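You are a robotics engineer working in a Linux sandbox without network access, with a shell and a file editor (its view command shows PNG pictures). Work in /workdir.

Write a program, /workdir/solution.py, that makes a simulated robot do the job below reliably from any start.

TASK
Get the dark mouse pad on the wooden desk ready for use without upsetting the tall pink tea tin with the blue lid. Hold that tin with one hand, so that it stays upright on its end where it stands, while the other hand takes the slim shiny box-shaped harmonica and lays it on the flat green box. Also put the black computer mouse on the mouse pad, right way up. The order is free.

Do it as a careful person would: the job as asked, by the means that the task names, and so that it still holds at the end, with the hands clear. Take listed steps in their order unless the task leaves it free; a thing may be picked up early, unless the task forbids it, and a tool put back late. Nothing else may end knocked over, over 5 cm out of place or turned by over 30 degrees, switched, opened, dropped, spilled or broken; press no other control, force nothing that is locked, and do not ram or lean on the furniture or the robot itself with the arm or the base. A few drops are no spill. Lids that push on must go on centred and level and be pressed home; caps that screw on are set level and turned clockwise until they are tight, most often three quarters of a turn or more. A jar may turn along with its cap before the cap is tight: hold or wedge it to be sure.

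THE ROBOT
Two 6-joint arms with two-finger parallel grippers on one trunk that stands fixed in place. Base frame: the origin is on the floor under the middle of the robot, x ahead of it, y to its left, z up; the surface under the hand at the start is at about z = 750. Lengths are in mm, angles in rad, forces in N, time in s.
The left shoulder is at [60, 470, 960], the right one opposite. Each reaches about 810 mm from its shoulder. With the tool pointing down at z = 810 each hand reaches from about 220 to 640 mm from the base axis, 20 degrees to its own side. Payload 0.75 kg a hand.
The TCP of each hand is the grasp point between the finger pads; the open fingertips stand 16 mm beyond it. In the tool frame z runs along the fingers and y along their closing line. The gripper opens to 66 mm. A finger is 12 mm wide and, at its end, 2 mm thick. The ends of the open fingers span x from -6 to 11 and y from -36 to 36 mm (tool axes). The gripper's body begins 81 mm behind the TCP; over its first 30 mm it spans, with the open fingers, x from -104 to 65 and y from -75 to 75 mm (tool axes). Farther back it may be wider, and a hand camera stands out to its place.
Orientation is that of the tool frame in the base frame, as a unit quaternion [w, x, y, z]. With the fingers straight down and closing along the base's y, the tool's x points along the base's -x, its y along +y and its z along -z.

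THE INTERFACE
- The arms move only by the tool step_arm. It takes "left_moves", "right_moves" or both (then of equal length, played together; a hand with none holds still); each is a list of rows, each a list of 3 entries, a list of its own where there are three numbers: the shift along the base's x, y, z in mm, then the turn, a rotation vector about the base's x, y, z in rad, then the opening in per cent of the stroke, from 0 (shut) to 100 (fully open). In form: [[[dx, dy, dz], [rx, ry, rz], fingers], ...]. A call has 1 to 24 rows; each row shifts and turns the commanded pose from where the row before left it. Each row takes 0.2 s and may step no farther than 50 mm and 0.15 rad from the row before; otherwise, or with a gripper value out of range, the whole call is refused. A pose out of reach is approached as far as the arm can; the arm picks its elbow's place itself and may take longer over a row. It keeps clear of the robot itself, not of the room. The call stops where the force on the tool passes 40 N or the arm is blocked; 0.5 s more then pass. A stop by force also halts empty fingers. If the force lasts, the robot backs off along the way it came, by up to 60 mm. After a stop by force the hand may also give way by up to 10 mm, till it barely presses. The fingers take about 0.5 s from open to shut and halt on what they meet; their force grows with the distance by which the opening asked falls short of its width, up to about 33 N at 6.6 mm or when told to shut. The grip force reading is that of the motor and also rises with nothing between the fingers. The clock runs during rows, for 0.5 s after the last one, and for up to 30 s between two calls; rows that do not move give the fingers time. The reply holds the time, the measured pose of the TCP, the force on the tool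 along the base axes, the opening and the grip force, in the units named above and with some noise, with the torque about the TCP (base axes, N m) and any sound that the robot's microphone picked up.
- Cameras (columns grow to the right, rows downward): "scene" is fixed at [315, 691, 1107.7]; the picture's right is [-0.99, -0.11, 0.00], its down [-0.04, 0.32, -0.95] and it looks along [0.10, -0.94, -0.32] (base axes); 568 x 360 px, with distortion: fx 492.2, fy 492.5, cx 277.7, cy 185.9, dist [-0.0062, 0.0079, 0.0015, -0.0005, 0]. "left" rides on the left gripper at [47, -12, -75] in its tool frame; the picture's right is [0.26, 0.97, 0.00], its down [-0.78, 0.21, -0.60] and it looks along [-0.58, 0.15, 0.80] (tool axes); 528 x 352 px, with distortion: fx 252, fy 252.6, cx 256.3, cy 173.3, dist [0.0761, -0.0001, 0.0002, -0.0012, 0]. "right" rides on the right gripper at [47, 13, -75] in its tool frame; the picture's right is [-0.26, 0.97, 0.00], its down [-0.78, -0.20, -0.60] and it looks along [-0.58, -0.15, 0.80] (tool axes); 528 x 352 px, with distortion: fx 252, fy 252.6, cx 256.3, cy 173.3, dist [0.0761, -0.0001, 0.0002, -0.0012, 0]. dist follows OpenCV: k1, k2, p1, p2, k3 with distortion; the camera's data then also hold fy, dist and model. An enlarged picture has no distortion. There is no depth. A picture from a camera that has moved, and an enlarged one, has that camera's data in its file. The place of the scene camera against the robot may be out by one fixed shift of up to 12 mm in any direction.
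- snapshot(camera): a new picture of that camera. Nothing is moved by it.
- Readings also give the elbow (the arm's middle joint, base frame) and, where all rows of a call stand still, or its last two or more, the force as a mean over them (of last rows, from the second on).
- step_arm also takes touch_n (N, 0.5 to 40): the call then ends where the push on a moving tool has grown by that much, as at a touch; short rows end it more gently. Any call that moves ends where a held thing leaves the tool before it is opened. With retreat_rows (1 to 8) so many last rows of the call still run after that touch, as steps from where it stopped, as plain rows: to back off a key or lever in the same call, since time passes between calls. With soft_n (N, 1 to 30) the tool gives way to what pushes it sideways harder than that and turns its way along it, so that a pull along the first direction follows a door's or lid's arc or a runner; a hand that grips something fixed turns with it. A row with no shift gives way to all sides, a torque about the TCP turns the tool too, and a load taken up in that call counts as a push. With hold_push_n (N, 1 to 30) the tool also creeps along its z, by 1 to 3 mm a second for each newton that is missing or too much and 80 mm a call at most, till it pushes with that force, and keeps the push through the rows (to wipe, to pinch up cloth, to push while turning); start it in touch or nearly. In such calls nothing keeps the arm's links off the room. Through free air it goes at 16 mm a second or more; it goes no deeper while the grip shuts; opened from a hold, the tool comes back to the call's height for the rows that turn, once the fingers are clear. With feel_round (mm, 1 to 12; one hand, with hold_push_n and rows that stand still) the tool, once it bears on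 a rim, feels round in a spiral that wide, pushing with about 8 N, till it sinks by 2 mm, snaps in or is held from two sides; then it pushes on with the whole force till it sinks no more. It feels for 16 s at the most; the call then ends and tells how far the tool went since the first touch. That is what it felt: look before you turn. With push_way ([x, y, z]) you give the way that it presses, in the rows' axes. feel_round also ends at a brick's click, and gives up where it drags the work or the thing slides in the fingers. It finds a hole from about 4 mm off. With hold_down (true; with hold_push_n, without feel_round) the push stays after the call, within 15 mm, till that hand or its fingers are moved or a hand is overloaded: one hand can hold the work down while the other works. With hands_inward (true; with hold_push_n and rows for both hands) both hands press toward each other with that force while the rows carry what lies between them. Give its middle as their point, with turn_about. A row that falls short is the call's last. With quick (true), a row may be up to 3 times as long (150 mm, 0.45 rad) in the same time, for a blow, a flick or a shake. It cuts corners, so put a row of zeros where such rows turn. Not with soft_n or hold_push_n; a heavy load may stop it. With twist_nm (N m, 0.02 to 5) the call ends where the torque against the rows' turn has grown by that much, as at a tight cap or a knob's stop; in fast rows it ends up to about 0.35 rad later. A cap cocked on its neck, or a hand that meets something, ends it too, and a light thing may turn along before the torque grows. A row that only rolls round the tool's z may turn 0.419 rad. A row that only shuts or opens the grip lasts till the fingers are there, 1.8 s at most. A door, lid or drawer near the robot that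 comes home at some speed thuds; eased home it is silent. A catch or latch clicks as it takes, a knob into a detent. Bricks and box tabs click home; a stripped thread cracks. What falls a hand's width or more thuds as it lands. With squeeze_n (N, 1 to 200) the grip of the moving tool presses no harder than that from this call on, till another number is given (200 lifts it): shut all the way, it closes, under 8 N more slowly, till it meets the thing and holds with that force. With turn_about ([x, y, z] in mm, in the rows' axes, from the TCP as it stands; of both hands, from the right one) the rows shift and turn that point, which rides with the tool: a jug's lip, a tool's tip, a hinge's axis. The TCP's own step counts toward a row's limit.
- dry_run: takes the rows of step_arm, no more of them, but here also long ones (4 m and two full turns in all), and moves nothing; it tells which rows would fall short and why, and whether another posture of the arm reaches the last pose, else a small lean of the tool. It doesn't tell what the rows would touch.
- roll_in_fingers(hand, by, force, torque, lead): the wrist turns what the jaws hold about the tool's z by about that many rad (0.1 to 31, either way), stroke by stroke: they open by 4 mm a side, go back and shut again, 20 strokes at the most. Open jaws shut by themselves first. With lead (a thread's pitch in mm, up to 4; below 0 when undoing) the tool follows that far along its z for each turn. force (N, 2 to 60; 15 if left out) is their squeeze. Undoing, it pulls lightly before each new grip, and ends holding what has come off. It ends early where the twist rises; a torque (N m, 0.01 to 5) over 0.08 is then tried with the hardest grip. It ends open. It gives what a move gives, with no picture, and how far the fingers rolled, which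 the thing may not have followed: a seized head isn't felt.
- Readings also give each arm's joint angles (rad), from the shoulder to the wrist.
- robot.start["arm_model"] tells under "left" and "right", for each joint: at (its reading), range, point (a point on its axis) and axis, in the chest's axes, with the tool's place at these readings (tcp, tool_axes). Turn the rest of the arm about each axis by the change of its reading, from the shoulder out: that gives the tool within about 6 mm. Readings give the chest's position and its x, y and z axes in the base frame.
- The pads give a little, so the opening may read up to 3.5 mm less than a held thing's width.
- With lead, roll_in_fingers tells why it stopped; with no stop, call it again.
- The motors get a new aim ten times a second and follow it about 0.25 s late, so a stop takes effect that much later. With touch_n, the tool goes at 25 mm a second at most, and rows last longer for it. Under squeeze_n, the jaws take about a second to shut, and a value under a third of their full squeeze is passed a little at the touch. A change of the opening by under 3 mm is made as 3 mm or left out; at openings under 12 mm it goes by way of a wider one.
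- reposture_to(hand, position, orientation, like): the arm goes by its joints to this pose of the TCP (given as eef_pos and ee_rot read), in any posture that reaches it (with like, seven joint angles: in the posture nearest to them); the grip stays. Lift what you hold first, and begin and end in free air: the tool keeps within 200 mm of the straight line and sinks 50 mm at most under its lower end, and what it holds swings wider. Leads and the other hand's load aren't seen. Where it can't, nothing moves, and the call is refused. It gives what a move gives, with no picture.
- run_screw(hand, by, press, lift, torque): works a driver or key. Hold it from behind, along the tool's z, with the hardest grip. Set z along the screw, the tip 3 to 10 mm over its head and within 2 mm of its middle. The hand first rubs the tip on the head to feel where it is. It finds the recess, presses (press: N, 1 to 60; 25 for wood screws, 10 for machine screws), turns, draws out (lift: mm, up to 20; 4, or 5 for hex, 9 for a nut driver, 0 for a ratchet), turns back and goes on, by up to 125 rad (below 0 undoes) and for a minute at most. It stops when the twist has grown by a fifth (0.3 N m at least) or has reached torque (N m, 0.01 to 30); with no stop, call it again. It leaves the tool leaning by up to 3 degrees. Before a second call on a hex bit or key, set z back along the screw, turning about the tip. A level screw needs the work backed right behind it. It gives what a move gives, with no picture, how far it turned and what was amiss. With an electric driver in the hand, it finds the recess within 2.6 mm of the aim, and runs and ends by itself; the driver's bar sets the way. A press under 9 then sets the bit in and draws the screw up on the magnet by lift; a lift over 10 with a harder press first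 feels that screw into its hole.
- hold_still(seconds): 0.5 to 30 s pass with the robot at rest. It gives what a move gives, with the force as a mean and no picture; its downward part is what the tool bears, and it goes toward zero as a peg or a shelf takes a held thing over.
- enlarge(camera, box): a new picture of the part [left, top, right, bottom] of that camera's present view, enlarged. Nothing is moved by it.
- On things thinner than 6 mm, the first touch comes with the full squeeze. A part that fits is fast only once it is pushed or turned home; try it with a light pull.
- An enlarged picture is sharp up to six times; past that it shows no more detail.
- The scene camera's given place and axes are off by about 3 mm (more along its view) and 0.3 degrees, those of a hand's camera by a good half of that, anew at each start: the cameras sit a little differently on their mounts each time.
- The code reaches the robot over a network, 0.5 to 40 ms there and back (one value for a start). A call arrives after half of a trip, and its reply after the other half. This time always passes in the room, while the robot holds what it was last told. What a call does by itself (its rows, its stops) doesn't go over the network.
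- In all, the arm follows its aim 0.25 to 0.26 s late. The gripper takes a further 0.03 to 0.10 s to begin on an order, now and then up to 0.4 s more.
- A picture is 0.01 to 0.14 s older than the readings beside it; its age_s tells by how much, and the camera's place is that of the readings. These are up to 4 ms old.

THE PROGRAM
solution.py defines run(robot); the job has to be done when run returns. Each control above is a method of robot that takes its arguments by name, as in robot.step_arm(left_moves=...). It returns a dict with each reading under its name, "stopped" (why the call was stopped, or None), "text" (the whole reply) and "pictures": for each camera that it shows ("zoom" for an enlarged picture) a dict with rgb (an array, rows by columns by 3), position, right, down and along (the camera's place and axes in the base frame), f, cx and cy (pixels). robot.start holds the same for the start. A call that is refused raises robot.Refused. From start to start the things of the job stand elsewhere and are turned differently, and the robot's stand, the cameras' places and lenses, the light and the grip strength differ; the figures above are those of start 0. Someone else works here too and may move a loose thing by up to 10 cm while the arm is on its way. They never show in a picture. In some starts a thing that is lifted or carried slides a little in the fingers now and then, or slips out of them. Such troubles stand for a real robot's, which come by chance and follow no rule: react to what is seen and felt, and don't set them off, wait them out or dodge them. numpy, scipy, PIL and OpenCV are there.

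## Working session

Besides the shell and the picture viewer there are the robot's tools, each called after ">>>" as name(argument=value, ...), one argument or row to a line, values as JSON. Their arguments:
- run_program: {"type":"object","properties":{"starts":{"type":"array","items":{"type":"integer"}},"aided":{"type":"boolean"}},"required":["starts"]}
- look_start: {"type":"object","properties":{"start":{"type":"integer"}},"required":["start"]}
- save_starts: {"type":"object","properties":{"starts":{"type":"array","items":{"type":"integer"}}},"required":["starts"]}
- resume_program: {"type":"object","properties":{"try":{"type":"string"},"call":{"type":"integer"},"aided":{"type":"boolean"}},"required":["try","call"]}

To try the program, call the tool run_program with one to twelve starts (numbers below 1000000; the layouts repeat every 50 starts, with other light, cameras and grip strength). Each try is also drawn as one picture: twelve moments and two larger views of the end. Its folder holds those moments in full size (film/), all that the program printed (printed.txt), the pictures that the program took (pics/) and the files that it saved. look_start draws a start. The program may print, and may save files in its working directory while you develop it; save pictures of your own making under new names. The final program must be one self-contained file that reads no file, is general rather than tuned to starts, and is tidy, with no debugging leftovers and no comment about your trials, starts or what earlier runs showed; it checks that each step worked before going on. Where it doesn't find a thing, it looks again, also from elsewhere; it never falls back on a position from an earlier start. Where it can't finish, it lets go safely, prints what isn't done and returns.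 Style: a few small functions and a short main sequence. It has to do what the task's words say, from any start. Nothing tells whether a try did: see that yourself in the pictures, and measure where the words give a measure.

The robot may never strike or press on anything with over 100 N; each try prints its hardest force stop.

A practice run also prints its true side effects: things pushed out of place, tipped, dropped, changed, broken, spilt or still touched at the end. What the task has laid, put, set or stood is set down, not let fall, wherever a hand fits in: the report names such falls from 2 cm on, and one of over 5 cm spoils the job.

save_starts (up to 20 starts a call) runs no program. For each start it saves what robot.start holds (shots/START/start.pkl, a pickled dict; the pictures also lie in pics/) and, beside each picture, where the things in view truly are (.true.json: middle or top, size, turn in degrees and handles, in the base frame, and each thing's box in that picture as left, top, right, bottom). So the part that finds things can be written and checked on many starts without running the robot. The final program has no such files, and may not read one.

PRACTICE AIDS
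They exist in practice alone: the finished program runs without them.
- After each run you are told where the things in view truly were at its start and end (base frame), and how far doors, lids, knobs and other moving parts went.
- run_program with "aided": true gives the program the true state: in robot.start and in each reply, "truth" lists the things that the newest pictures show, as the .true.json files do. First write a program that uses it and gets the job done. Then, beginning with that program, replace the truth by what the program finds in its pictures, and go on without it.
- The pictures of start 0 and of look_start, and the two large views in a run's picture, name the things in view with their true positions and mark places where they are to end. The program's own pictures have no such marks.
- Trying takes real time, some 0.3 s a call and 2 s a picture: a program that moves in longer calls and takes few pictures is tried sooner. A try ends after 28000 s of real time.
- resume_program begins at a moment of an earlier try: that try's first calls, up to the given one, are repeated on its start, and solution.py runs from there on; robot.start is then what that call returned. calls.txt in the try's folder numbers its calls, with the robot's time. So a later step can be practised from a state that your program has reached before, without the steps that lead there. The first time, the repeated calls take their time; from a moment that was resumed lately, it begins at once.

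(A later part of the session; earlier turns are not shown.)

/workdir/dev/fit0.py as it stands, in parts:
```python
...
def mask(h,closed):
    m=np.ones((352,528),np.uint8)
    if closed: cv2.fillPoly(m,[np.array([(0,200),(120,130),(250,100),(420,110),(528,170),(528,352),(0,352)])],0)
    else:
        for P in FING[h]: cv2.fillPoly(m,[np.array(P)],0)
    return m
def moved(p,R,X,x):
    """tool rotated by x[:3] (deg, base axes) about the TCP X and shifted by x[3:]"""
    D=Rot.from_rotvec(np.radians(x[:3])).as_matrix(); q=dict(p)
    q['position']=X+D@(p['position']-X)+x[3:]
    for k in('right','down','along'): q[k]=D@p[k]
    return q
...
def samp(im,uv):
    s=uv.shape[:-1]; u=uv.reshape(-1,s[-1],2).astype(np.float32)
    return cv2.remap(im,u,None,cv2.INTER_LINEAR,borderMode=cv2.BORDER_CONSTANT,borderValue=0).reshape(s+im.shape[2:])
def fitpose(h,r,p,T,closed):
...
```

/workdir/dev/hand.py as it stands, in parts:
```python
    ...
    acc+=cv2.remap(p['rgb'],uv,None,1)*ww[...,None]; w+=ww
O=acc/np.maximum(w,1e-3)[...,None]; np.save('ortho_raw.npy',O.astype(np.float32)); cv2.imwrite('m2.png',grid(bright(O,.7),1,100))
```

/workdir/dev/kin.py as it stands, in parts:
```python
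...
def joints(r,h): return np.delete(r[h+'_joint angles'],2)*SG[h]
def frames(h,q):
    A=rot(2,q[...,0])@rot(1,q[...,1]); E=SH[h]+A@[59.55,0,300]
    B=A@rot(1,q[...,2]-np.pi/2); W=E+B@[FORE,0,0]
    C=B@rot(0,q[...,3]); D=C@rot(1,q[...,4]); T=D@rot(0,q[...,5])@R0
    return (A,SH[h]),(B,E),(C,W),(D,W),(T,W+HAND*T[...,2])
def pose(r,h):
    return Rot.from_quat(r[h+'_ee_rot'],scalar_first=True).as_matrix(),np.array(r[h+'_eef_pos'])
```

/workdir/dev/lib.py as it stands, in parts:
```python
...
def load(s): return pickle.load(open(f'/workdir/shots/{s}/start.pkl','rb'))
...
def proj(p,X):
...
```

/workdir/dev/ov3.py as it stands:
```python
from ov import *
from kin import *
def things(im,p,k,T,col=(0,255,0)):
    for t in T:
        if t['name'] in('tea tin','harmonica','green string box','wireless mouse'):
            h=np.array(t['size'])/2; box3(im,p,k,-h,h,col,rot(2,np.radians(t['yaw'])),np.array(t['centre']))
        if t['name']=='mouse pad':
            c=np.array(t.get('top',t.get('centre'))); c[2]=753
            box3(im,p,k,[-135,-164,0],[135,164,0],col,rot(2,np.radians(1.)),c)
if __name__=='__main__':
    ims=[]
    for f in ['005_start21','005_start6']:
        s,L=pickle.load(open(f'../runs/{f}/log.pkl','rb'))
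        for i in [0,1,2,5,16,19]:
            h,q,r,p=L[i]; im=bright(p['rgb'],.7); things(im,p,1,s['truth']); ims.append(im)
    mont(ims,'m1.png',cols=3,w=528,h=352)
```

View /workdir/dev/m1.png

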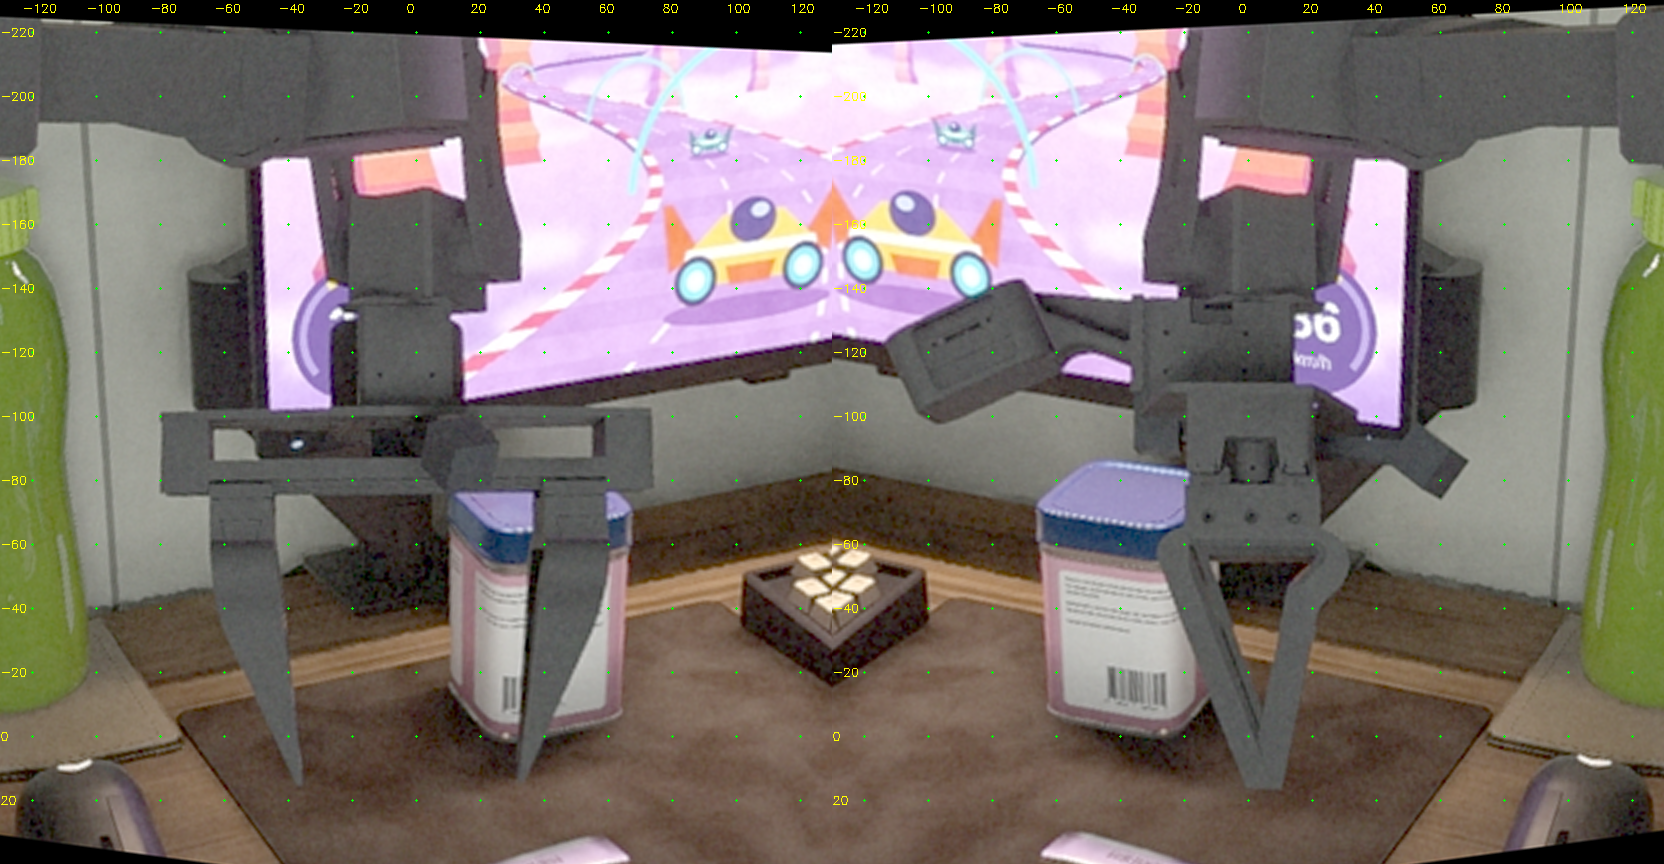

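View /workdir/dev/m2.png

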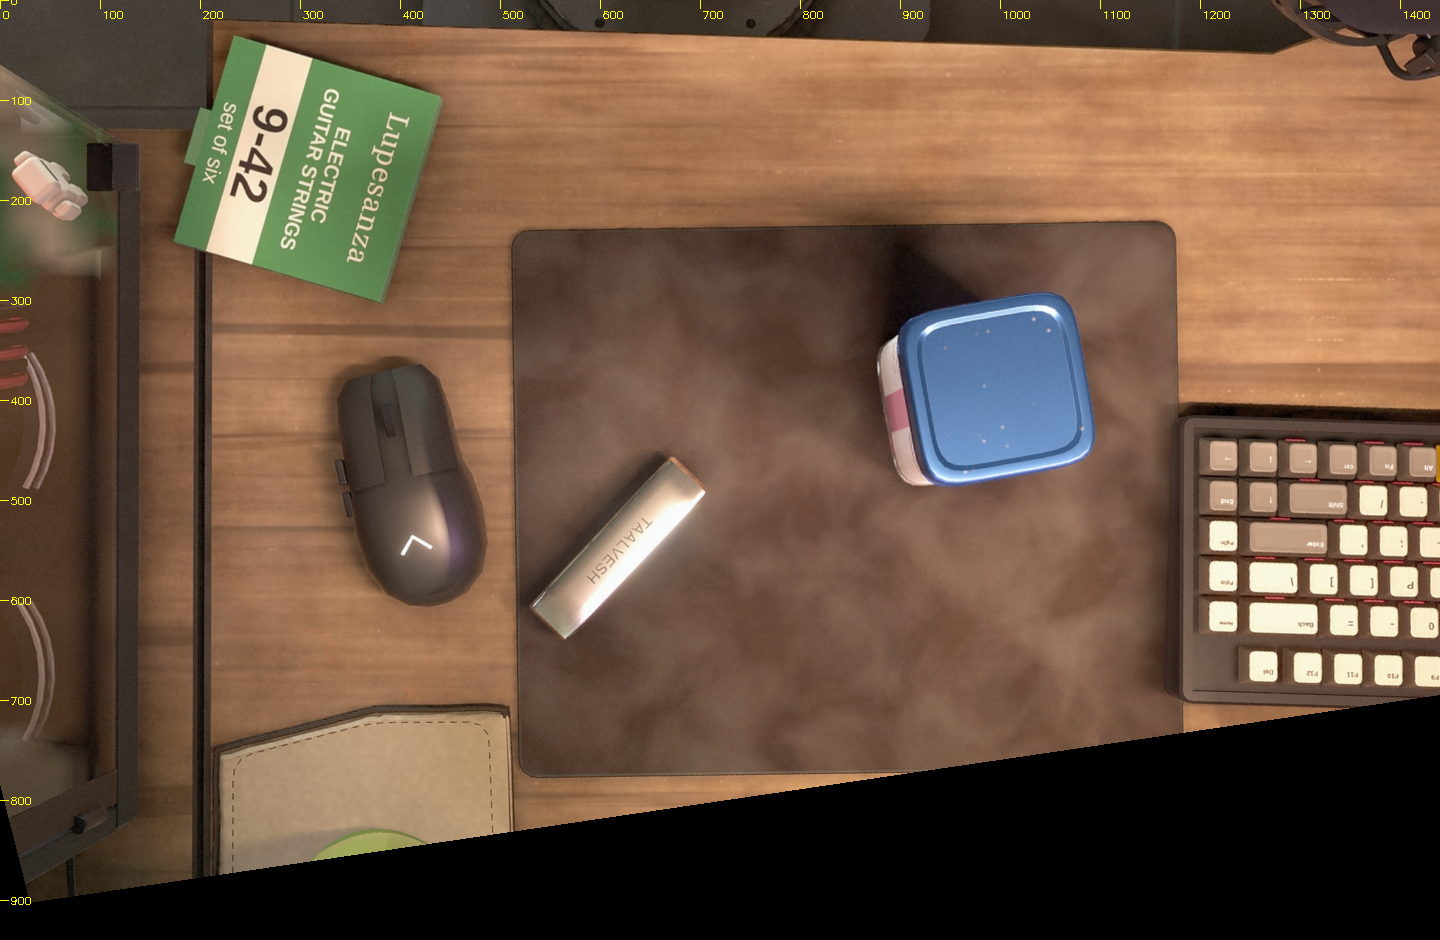

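```bash
cd /workdir/dev; cat > ref.py <<'E'
from fit0 import *
O=np.load('ortho_raw.npy'); g=np.log(O[...,0]+8)
def edge(p0,p1,n):
    pts=[]
    for p in np.linspace(p0,p1,25):
        t=np.arange(-8,8.1,.25); v=samp(g,(p+t[:,None]*n)[None])[0]; d=np.gradient(v); i=np.argmax(d); pts.append(p+t[i]*np.array(n))
    vx,vy,x,y=cv2.fitLine(np.float32(pts),cv2.DIST_HUBER,0,.01,.01).ravel(); return np.array([vy,-vx,vx*y-vy*x])
L=[edge((540,230),(850,226),(0,-1)),edge((1176,245),(1178,390),(1,0)),edge((540,777),(850,773),(0,1)),edge((513,260),(519,690),(-1,0))]
L[1]=np.cross([1176.3,300,1],[1176.3+.0138*400,700,1])
C=np.array([np.cross(L[i],L[(i+1)%4]) for i in range(4)]); C=C[:,:2]/C[:,2:]; print(C)
W=np.array([[-135,164],[135,164],[135,-164],[-135,-164]])@rot(2,np.radians(.8))[:2,:2].T
# reference grid: 1 px per mm, column = y+420, row = x+260
A=cv2.estimateAffine2D(np.float32(C),np.float32(np.c_[W[:,1]+420,W[:,0]+260]),method=cv2.LMEDS)[0]
A=np.linalg.lstsq(np.c_[C,np.ones(4)],np.c_[W[:,1]+420,W[:,0]+260],rcond=None); print(A[:2]); A=A[0].T
M=np.ones(O.shape[:2],np.uint8); M[O.sum(2)<1]=0
for P in ([(165,20),(455,20),(455,315),(165,315)],[(320,345),(470,345),(500,560),(460,620),(350,610)],[(515,590),(670,440),(725,490),(570,655)],[(860,215),(1000,260),(1110,290),(1110,500),(860,500)],[(1160,390),(1440,390),(1440,760),(1160,760)],[(0,0),(140,0),(140,940),(0,940)],[(290,820),(450,820),(450,940),(290,940)],[(0,0),(1440,0),(1440,95),(1280,45),(215,15),(205,120),(0,120)]): cv2.fillPoly(M,[np.array(P)],0)
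R=cv2.warpAffine(cv2.GaussianBlur(O,(0,0),.8),A,(720,480)); M=cv2.warpAffine(M.astype(np.float32),A,(720,480))>.99
np.savez('ref.npz',R=R,M=M)
E
python3 ref.py
cat > gt.py <<'E'
from fit0 import *
Z=np.load('/workdir/dev/ref.npz')
def hp(rgb,m,s1,s2):
    g=np.log(rgb[...,:2].astype(np.float32).sum(2)+12); m=m.astype(np.float32)
    b=lambda s: cv2.GaussianBlur(g*m,(0,0),s)/(cv2.GaussianBlur(m,(0,0),s)+1e-4)
    d=(b(s1)-b(s2))*m; n=np.sqrt(cv2.GaussianBlur(d*d,(0,0),s2*1.5)/(cv2.GaussianBlur(m,(0,0),s2*1.5)+1e-4)+.015**2)
    return d/n*m
REF={s:hp(Z['R'],Z['M'],s,s*4) for s in (6,4,2.5,1.5)}
def hullmask(m,p,P):
    uv,z=proj(p,P)
    if (z>20).all() and np.abs(uv).max()<5000: cv2.fillConvexPoly(m,cv2.convexHull(uv.astype(np.int32)),0)
def corners(lo,hi): return np.array([[(lo,hi)[(i>>j)&1][j] for j in range(3)] for i in range(8)],float)
def truepose(h,r,p,T,x0=np.zeros(6)):
    R,X=pose(r,h); T={t['name']:t for t in T}; pad=np.array(T['mouse pad'].get('top',T['mouse pad'].get('centre')))[:2]
    U,V=np.meshgrid(np.arange(720.)-420,np.arange(480.)-260); zz=750+3*((abs(V)<137)&(abs(U)<166)); P=np.stack([V+pad[0],U+pad[1],zz],-1)
    x=np.array(x0,float); pr=np.array([4,4,4,12,12,12.])
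    for it,s in enumerate([6,6,6,6,4,4,4,4,2.5,2.5,2.5,2.5,1.5,1.5,1.5,1.5,1.5]):
        q=moved(p,R,X,x); m=mask(h,r[h+'_grip_width']<30)
        for n in('tea tin','harmonica','green string box','wireless mouse'):
            t=T[n]; hh=np.array(t['size'])/2+8; hullmask(m,q,corners(-hh,hh)@rot(2,np.radians(t['yaw'])).T+t['centre'])
        hullmask(m,q,corners([180,-300,750],[270,-200,1020])+np.r_[pad,0])
        uv,z=proj(q,P.reshape(-1,3)); uv=uv.reshape(480,720,2).astype(np.float32); z=z.reshape(480,720)
        ok=(cv2.remap(m.astype(np.float32),uv,None,1)>.99)&(z>60)&(z/np.linalg.norm(P-q['position'],axis=-1)>.55)&Z['M']
        I=hp(cv2.remap(p['rgb'],uv,None,1),ok,s,s*4); F=hp(Z['R'],ok,s,s*4)
        gy,gx=np.gradient((I+F)/2); ok=cv2.erode(ok.astype(np.uint8),np.ones((5,5)))>0; ok[1::2]=0; ok[:,1::2]=0
        Q=P[ok]; d=Q-q['position']; J=[]
        for k in range(6):
            e=np.eye(3)[k%3]; v=np.cross(e,Q-X-x[3:])*np.pi/180 if k<3 else np.broadcast_to(e,Q.shape)
            v=v-d*(v[:,2]/d[:,2])[:,None]; J.append(v[:,1]*gx[ok]+v[:,0]*gy[ok])
        J=np.array(J).T; e=(I-F)[ok]; w=1/(1+e*e)/(s*s*4)
        Hs=J.T@(J*w[:,None])+np.diag(1/pr**2); x=x+1.3*np.linalg.solve(Hs,J.T@(w*e)-x/pr**2)
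    return x,np.corrcoef(I[ok],F[ok])[0,1],np.sqrt(np.diag(np.linalg.inv(Hs)))
if __name__=='__main__':
  for f in sys.argv[1:]:
    s,L=pickle.load(open(f'../runs/{f}/log.pkl','rb')); out=[];ims=[]
    for i,(h,q,r,p) in enumerate(L):
        x0,sc=fitpose(h,r,p,s['truth'],r[h+'_grip_width']<30)
        x,c,sd=max([truepose(h,r,p,s['truth'],x) for x in (x0,out[-1][0] if out else np.zeros(6))],key=lambda a:a[1]); out.append((x,c,sd)); R,X=pose(r,h); q=joints(r,h)
        F=frames(h,q); ax=np.array([F[1][0][:,1],F[1][0][:,0],F[2][0][:,1],F[3][0][:,0]])
        print(h[0],i,q[1:],'rot',x[:3],'pos',x[3:].round(1),'j456',np.linalg.solve(ax[1:].T,x[:3]).round(1),'%.2f sd %.2f %.1f'%(c,sd[:3].max(),sd[3:].max()))
    pickle.dump(out,open(f'../runs/{f}/fit.pkl','wb'))
E
export OMP_NUM_THREADS=1; time (python3 gt.py 007_start21 > a.txt & python3 gt.py 007_start6 > b.txt; wait); cat a.txt b.txt | sed 's/  */ /g'
```

```text
[[1175.21  220.71]
 [1182.76  768.45]
 [ 517.96  777.82]
 [ 510.29  229.7 ]]
(array([[ 0.49, -0.  ],
       [ 0.  ,  0.49],
       [ 2.39, 14.12]]), array([0.  , 0.01]))
r 0 [ 0.49 1.55 -0.68 0.74 -1.69] rot [-4.31 1.78 -0.14] pos [-6.5 42.7 7. ] j456 [ 2.9 3.8 -4.1] 0.50 sd 0.59 1.8
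r 1 [ 0.48 1.21 -0.12 1.44 1.35] rot [ 1.07 -4.36 -0.32] pos [ 0.6 10.9 1.7] j456 [-3.3 -3. 1.1] 0.90 sd 0.15 0.9
r 2 [ 0.47 1.13 -0.41 1.36 -2.11] rot [ 2.57 -4.35 0.56] pos [-11.7 13. 2.6] j456 [-3.3 -3.9 1.2] 0.94 sd 0.40 1.9
r 3 [ 0.19 1.58 -0.15 1.09 -1.51] rot [ 1.61 -4.11 0.33] pos [-8. 14. 1.7] j456 [-2.9 -3.6 0.8] 0.93 sd 0.16 0.8
r 4 [ 0.25 1.66 -0.14 1.15 -0.2 ] rot [ 1.37 -4.37 0.6 ] pos [-2.3 15. 1.1] j456 [-3.3 -3.5 1. ] 0.90 sd 0.08 0.4
r 5 [ 0.66 0.78 -0.22 1.72 -2.28] rot [ 1.18 -5.2 -0.82] pos [-8.7 8.7 -0.6] j456 [-3.3 -3.9 1.3] 0.94 sd 0.31 1.5
r 6 [ 0.76 0.79 -0.09 1.54 -0.34] rot [ 1. -4.92 -0.86] pos [-4.2 14. -0.9] j456 [-3.4 -3.6 1.1] 0.90 sd 0.15 0.6
r 7 [ 0.51 1.52 -0.46 1.12 2.23] rot [ 2.32 -3.48 1.78] pos [-4.7 14.2 4.2] j456 [-3.3 -3.4 1.1] 0.87 sd 0.12 0.7
r 8 [ 0.27 1.71 -0.34 1.03 1.67] rot [ 2.24 -3.26 1.3 ] pos [-3. 14.4 5.9] j456 [-2.9 -3.3 0.9] 0.89 sd 0.14 0.8
r 9 [ 0.41 1.66 -0.65 0.51 2.27] rot [ 2.15 -1.81 2.75] pos [-14.5 16.8 6.4] j456 [-1.7 -3.5 -0.1] 0.86 sd 0.16 0.8
r 10 [ 0.3 1.88 -1.1 0.54 -1.68] rot [ 2.23 -0.99 4.09] pos [-21.4 19.3 -0.1] j456 [-3. -4.2 1.1] 0.94 sd 0.16 0.6
r 11 [ 0.57 1.37 -0.69 1.31 -1.48] rot [ 3.34 -3.17 2.73] pos [-10.9 17.1 1.6] j456 [-3.2 -4.4 1.3] 0.94 sd 0.27 0.9
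r 12 [ 0.57 1.16 -0.46 1.85 0.23] rot [ 3.1 -4.93 1.46] pos [-3.1 16.2 -0.5] j456 [-4.1 -4. 1.1] 0.87 sd 0.07 0.6
r 13 [ 0.7 0.84 -0.04 1.64 -0.76] rot [ 0.58 -5.2 -1.15] pos [-5.4 13. -3.1] j456 [-3.6 -3.7 1.2] 0.94 sd 0.12 0.6
r 14 [ 0.39 1.43 -0.17 1. 0.99] rot [ 1.3 -3.96 0.46] pos [-2.7 12.3 5.3] j456 [-2.8 -3.4 0.8] 0.90 sd 0.18 0.8
r 15 [ 0.39 1.19 -0.17 1.33 2.79] rot [ 0.41 -3.81 -0.5 ] pos [-2.4 8.9 1.2] j456 [-2.9 -2.6 1. ] 0.94 sd 0.30 1.5
r 16 [ 0.61 0.76 -0.17 1.54 2.77] rot [ 0.84 -3.88 -1.21] pos [-3.5 8.3 1.3] j456 [-2.9 -2.8 1.2] 0.93 sd 0.22 1.2
r 17 [ 0.26 1.7 -0.17 1. -0.31] rot [ 1.51 -4.23 0.89] pos [-4. 16.1 2. ] j456 [-3.2 -3.6 0.9] 0.88 sd 0.08 0.5
r 18 [0.26 1.54 0.25 1.13 0.54] rot [-0.21 -4.14 -0.89] pos [-0.3 8.6 -1.8] j456 [-3.3 -3. 1. ] 0.91 sd 0.10 0.6
r 19 [ 0.69 1.18 -0.53 0.85 2.48] rot [ 2.07 -2.85 1.79] pos [-10.9 15.1 7.3] j456 [-2.4 -3.4 0.7] 0.89 sd 0.13 0.5
r 20 [ 1.03 0.71 -0.75 1.49 -2.97] rot [ 2.15 -3.06 2.07] pos [-7.4 14.1 5.5] j456 [-2.3 -3.5 0.9] 0.89 sd 0.17 0.8
r 21 [ 0.8 0.95 -0.06 1.33 0.78] rot [ 0.8 -4.31 -0.1 ] pos [-1.4 11. 2.1] j456 [-3. -3.3 0.8] 0.87 sd 0.18 0.7
r 0 [ 0.57 1.41 -0.62 0.73 -1.83] rot [ 0.25 1.19 -2.81] pos [ 2.5 -7. -3.6] j456 [0.5 1.5 2.3] 0.90 sd 0.18 0.6
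r 1 [ 0.56 1.04 -0.12 1.5 1.26] rot [-0.53 1.52 -2.1 ] pos [ 2.6 -5.7 -1.3] j456 [0.9 1.5 1.9] 0.90 sd 0.18 1.0
r 2 [ 0.56 0.98 -0.39 1.38 -2.21] rot [ 0.16 0.68 -2.27] pos [-2.9 -5.6 -4.1] j456 [0.2 1. 2.1] 0.92 sd 0.35 1.6
r 3 [ 0.29 1.44 -0.12 1.11 -1.62] rot [ 0.15 1.68 -2.16] pos [-0. -3.2 -2.5] j456 [0.8 1.2 2. ] 0.88 sd 0.17 0.9
r 4 [ 0.34 1.53 -0.12 1.18 -0.3 ] rot [-0.19 1.46 -2.41] pos [ 2.2 -3.9 -0.2] j456 [0.9 1.3 2. ] 0.88 sd 0.11 0.5
r 5 [ 0.53 1.43 -0.45 1.11 2.13] rot [-0.43 0.8 -2.8 ] pos [ 2. -8. -2.1] j456 [0.6 1.7 2. ] 0.87 sd 0.16 0.9
r 6 [ 0.84 0.79 -0.37 1.5 -0.84] rot [ 0.46 1.03 -2.42] pos [ 0.1 -2.8 -0.9] j456 [1. 1.3 2. ] 0.89 sd 0.23 0.8
r 7 [ 0.33 1.62 -0.32 1.02 1.53] rot [-0.69 1.43 -2.84] pos [ 3.7 -5.9 -1.1] j456 [0.8 2. 2.1] 0.89 sd 0.17 0.9
r 8 [ 0.5 1.52 -0.52 0.51 2.07] rot [-0.04 2.01 -2.67] pos [ 5.2 -8.9 -2.4] j456 [1. 1.9 1.9] 0.77 sd 0.22 1.0
r 9 [ 0.37 1.77 -1.02 0.49 -1.83] rot [ 0.64 0.82 -2.95] pos [ 2.9 -8. -3.5] j456 [0.5 1.6 2.2] 0.91 sd 0.18 0.7
r 10 [ 0.64 1.27 -0.7 1.28 -1.58] rot [ 0.06 0.75 -2.78] pos [ 2.4 -5.7 -2.4] j456 [1.1 1.7 1.7] 0.89 sd 0.46 1.4
r 11 [ 0.61 1.09 -0.5 1.83 0.13] rot [-0.43 0.36 -2.23] pos [ 3.7 -4.7 -0.2] j456 [1. 1.5 1.7] 0.81 sd 0.10 0.7
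r 12 [ 0.5 1.27 -0.13 1.04 0.88] rot [ 0.2 1.79 -2.23] pos [ 1.5 -6.7 -2. ] j456 [0.8 1.3 2. ] 0.86 sd 0.17 0.6
r 13 [ 0.5 0.97 -0.15 1.4 2.7 ] rot [ 0.08 2. -2.02] pos [-0.2 -4.3 -2.6] j456 [1. 1.6 2. ] 0.94 sd 0.37 1.9
r 14 [ 0.8 1. -0.42 1.16 2.95] rot [ 0.02 1.48 -2.65] pos [ 0. -6. -2.3] j456 [1. 1.8 1.9] 0.92 sd 0.31 1.0
r 15 [ 0.35 1.57 -0.15 1.03 -0.42] rot [-0.01 1.68 -2.44] pos [ 2.5 -4. -0.5] j456 [1. 1.4 2. ] 0.86 sd 0.12 0.5
r 16 [0.35 1.37 0.26 1.2 0.47] rot [-0.05 2.1 -1.73] pos [ 2.1 -4.7 -0.1] j456 [0.9 1.1 2. ] 0.86 sd 0.14 0.8
r 17 [ 0.79 1. -0.46 0.89 2.35] rot [ 0.31 1.98 -2.49] pos [ 3.2 -9. -2.7] j456 [1.1 1.7 1.9] 0.83 sd 0.15 0.6
r 18 [0.59 1.23 0.02 1.09 1.76] rot [-0.29 1.79 -2.12] pos [ 1.2 -6.5 -0.8] j456 [0.8 1.3 2. ] 0.91 sd 0.17 0.7
r 19 [ 0.66 1.2 -0.28 1.22 -0.88] rot [-0.13 1.17 -2.48] pos [ 2.2 -4.4 -1. ] j456 [0.9 1.3 1.9] 0.89 sd 0.11 0.5
r 20 [ 0.77 1.04 -0.69 1.11 -1.49] rot [ 0.22 1.12 -2.52] pos [ 4.1 -6.7 -3.7] j456 [0.9 1.6 1.7] 0.89 sd 0.27 1.0
r 21 [ 0.66 0.99 -0.16 1.51 -2.5 ] rot [ 0.02 1.18 -2.23] pos [-1.8 -2.8 -0.3] j456 [0.9 1.2 2. ] 0.93 sd 0.45 1.6/workdir/dev/gt.py:22: RuntimeWarning: overflow encountered in cast
  uv,z=proj(q,P.reshape(-1,3)); uv=uv.reshape(480,720,2).astype(np.float32); z=z.reshape(480,720)

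real	1m45.838s
user	3m22.270s
sys	0m7.066s
```

```bash
cd /workdir; ls; ls dev runs | head -80; wc -l dev/*.py; cat dev/kin.py; cat dev/lib.py
```

```text
dev
pics
runs
shots
solution.py
start0
dev:
__pycache__
a.txt
b.txt
feas.py
fit0.py
fit_005_start21.png
fit_005_start6.png
gt.py
hand.py
kin.py
lib.py
m1.png
m2.png
mont.py
ortho_raw.npy
ov.py
ov2.py
ov3.py
plan0.py
ref.npz
ref.py
summ.py

runs:
003_start4
004_start16
004_start21
004_start6
004_start7
005_start21
005_start6
006_start21
006_start6
007_start21
007_start6
   21 dev/feas.py
   55 dev/fit0.py
   41 dev/gt.py
   25 dev/hand.py
   18 dev/kin.py
   39 dev/lib.py
   12 dev/mont.py
   26 dev/ov.py
   23 dev/ov2.py
   16 dev/ov3.py
   86 dev/plan0.py
   18 dev/ref.py
   22 dev/summ.py
  402 total
import numpy as np
from scipy.spatial.transform import Rotation as Rot
UP=np.hypot(59.55,300); KINK=np.arctan2(59.55,300); FORE=300.; HAND=199.7
R0=np.array([[0,0,1],[0,1,0],[-1,0,0.]])
SH={'left':np.array([60,470,960.]),'right':np.array([60,-470,960.])}
SG={'left':np.array([-1,1,1,-1,1,-1.]),'right':np.ones(6)}
def rot(ax,a):
    a=np.asarray(a,float); c,s=np.cos(a),np.sin(a); R=np.zeros(a.shape+(3,3)); i,j=(ax+1)%3,(ax+2)%3
    R[...,ax,ax]=1;R[...,i,i]=c;R[...,j,j]=c;R[...,j,i]=s;R[...,i,j]=-s
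    return R
def joints(r,h): return np.delete(r[h+'_joint angles'],2)*SG[h]
def frames(h,q):
    A=rot(2,q[...,0])@rot(1,q[...,1]); E=SH[h]+A@[59.55,0,300]
    B=A@rot(1,q[...,2]-np.pi/2); W=E+B@[FORE,0,0]
    C=B@rot(0,q[...,3]); D=C@rot(1,q[...,4]); T=D@rot(0,q[...,5])@R0
    return (A,SH[h]),(B,E),(C,W),(D,W),(T,W+HAND*T[...,2])
def pose(r,h):
    return Rot.from_quat(r[h+'_ee_rot'],scalar_first=True).as_matrix(),np.array(r[h+'_eef_pos'])
import pickle,json,os,cv2,numpy as np
def load(s): return pickle.load(open(f'/workdir/shots/{s}/start.pkl','rb'))
def truth(s):
    T={}
    for c in ['scene','left','right']:
        for t in json.load(open(f'/workdir/shots/{s}/pics/000_{c}.true.json'))['things']:
            T.setdefault(t['name'],t)
    return T
PADS={1:(505,91),12:(555,91),36:(505,141),37:(555,91),39:(505,91)}
def padxy(s):
    t=truth(s).get('mouse pad')
    if t is None: return np.array(PADS[s],float)
    return np.array(t.get('top',t.get('centre'))[:2])
STARTS=sorted(int(x) for x in os.listdir('/workdir/shots'))
def bright(rgb,g=0.5):
    return (255*(rgb/255.)**g).astype(np.uint8)[:,:,::-1].copy()
def proj(p,X):
    X=np.atleast_2d(X)-p['position']
    R=np.array([p['right'],p['down'],p['along']])
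    c=X@R.T
    x,y=c[:,0]/c[:,2],c[:,1]/c[:,2]
    d=p.get('dist')
    if d is not None:
        k1,k2,p1,p2,k3=d; r2=x*x+y*y; k=1+k1*r2+k2*r2*r2+k3*r2**3
        x,y=x*k+2*p1*x*y+p2*(r2+2*x*x),y*k+p1*(r2+2*y*y)+2*p2*x*y
    return np.c_[p['f']*x+p['cx'],p.get('fy',p['f'])*y+p['cy']],c[:,2]
def ray(p,uv):
    K=np.array([[p['f'],0,p['cx']],[0,p.get('fy',p['f']),p['cy']],[0,0,1]])
    n=cv2.undistortPoints(np.array(uv,float).reshape(-1,1,2),K,np.array(p.get('dist',np.zeros(5)),float)).reshape(-1,2)
    R=np.array([p['right'],p['down'],p['along']])
    d=np.c_[n,np.ones(len(n))]@R
    return d/np.linalg.norm(d,axis=1)[:,None]
def grid(im,k,step=50):
    im=im.copy()
    for x in range(0,im.shape[1]//k,step):
        cv2.line(im,(x*k,0),(x*k,8),(0,255,255),1); cv2.putText(im,str(x),(x*k+2,18),0,0.35,(0,255,255),1)
    for y in range(0,im.shape[0]//k,step):
        cv2.line(im,(0,y*k),(8,y*k),(0,255,255),1); cv2.putText(im,str(y),(10,y*k+4),0,0.35,(0,255,255),1)
    return im
```

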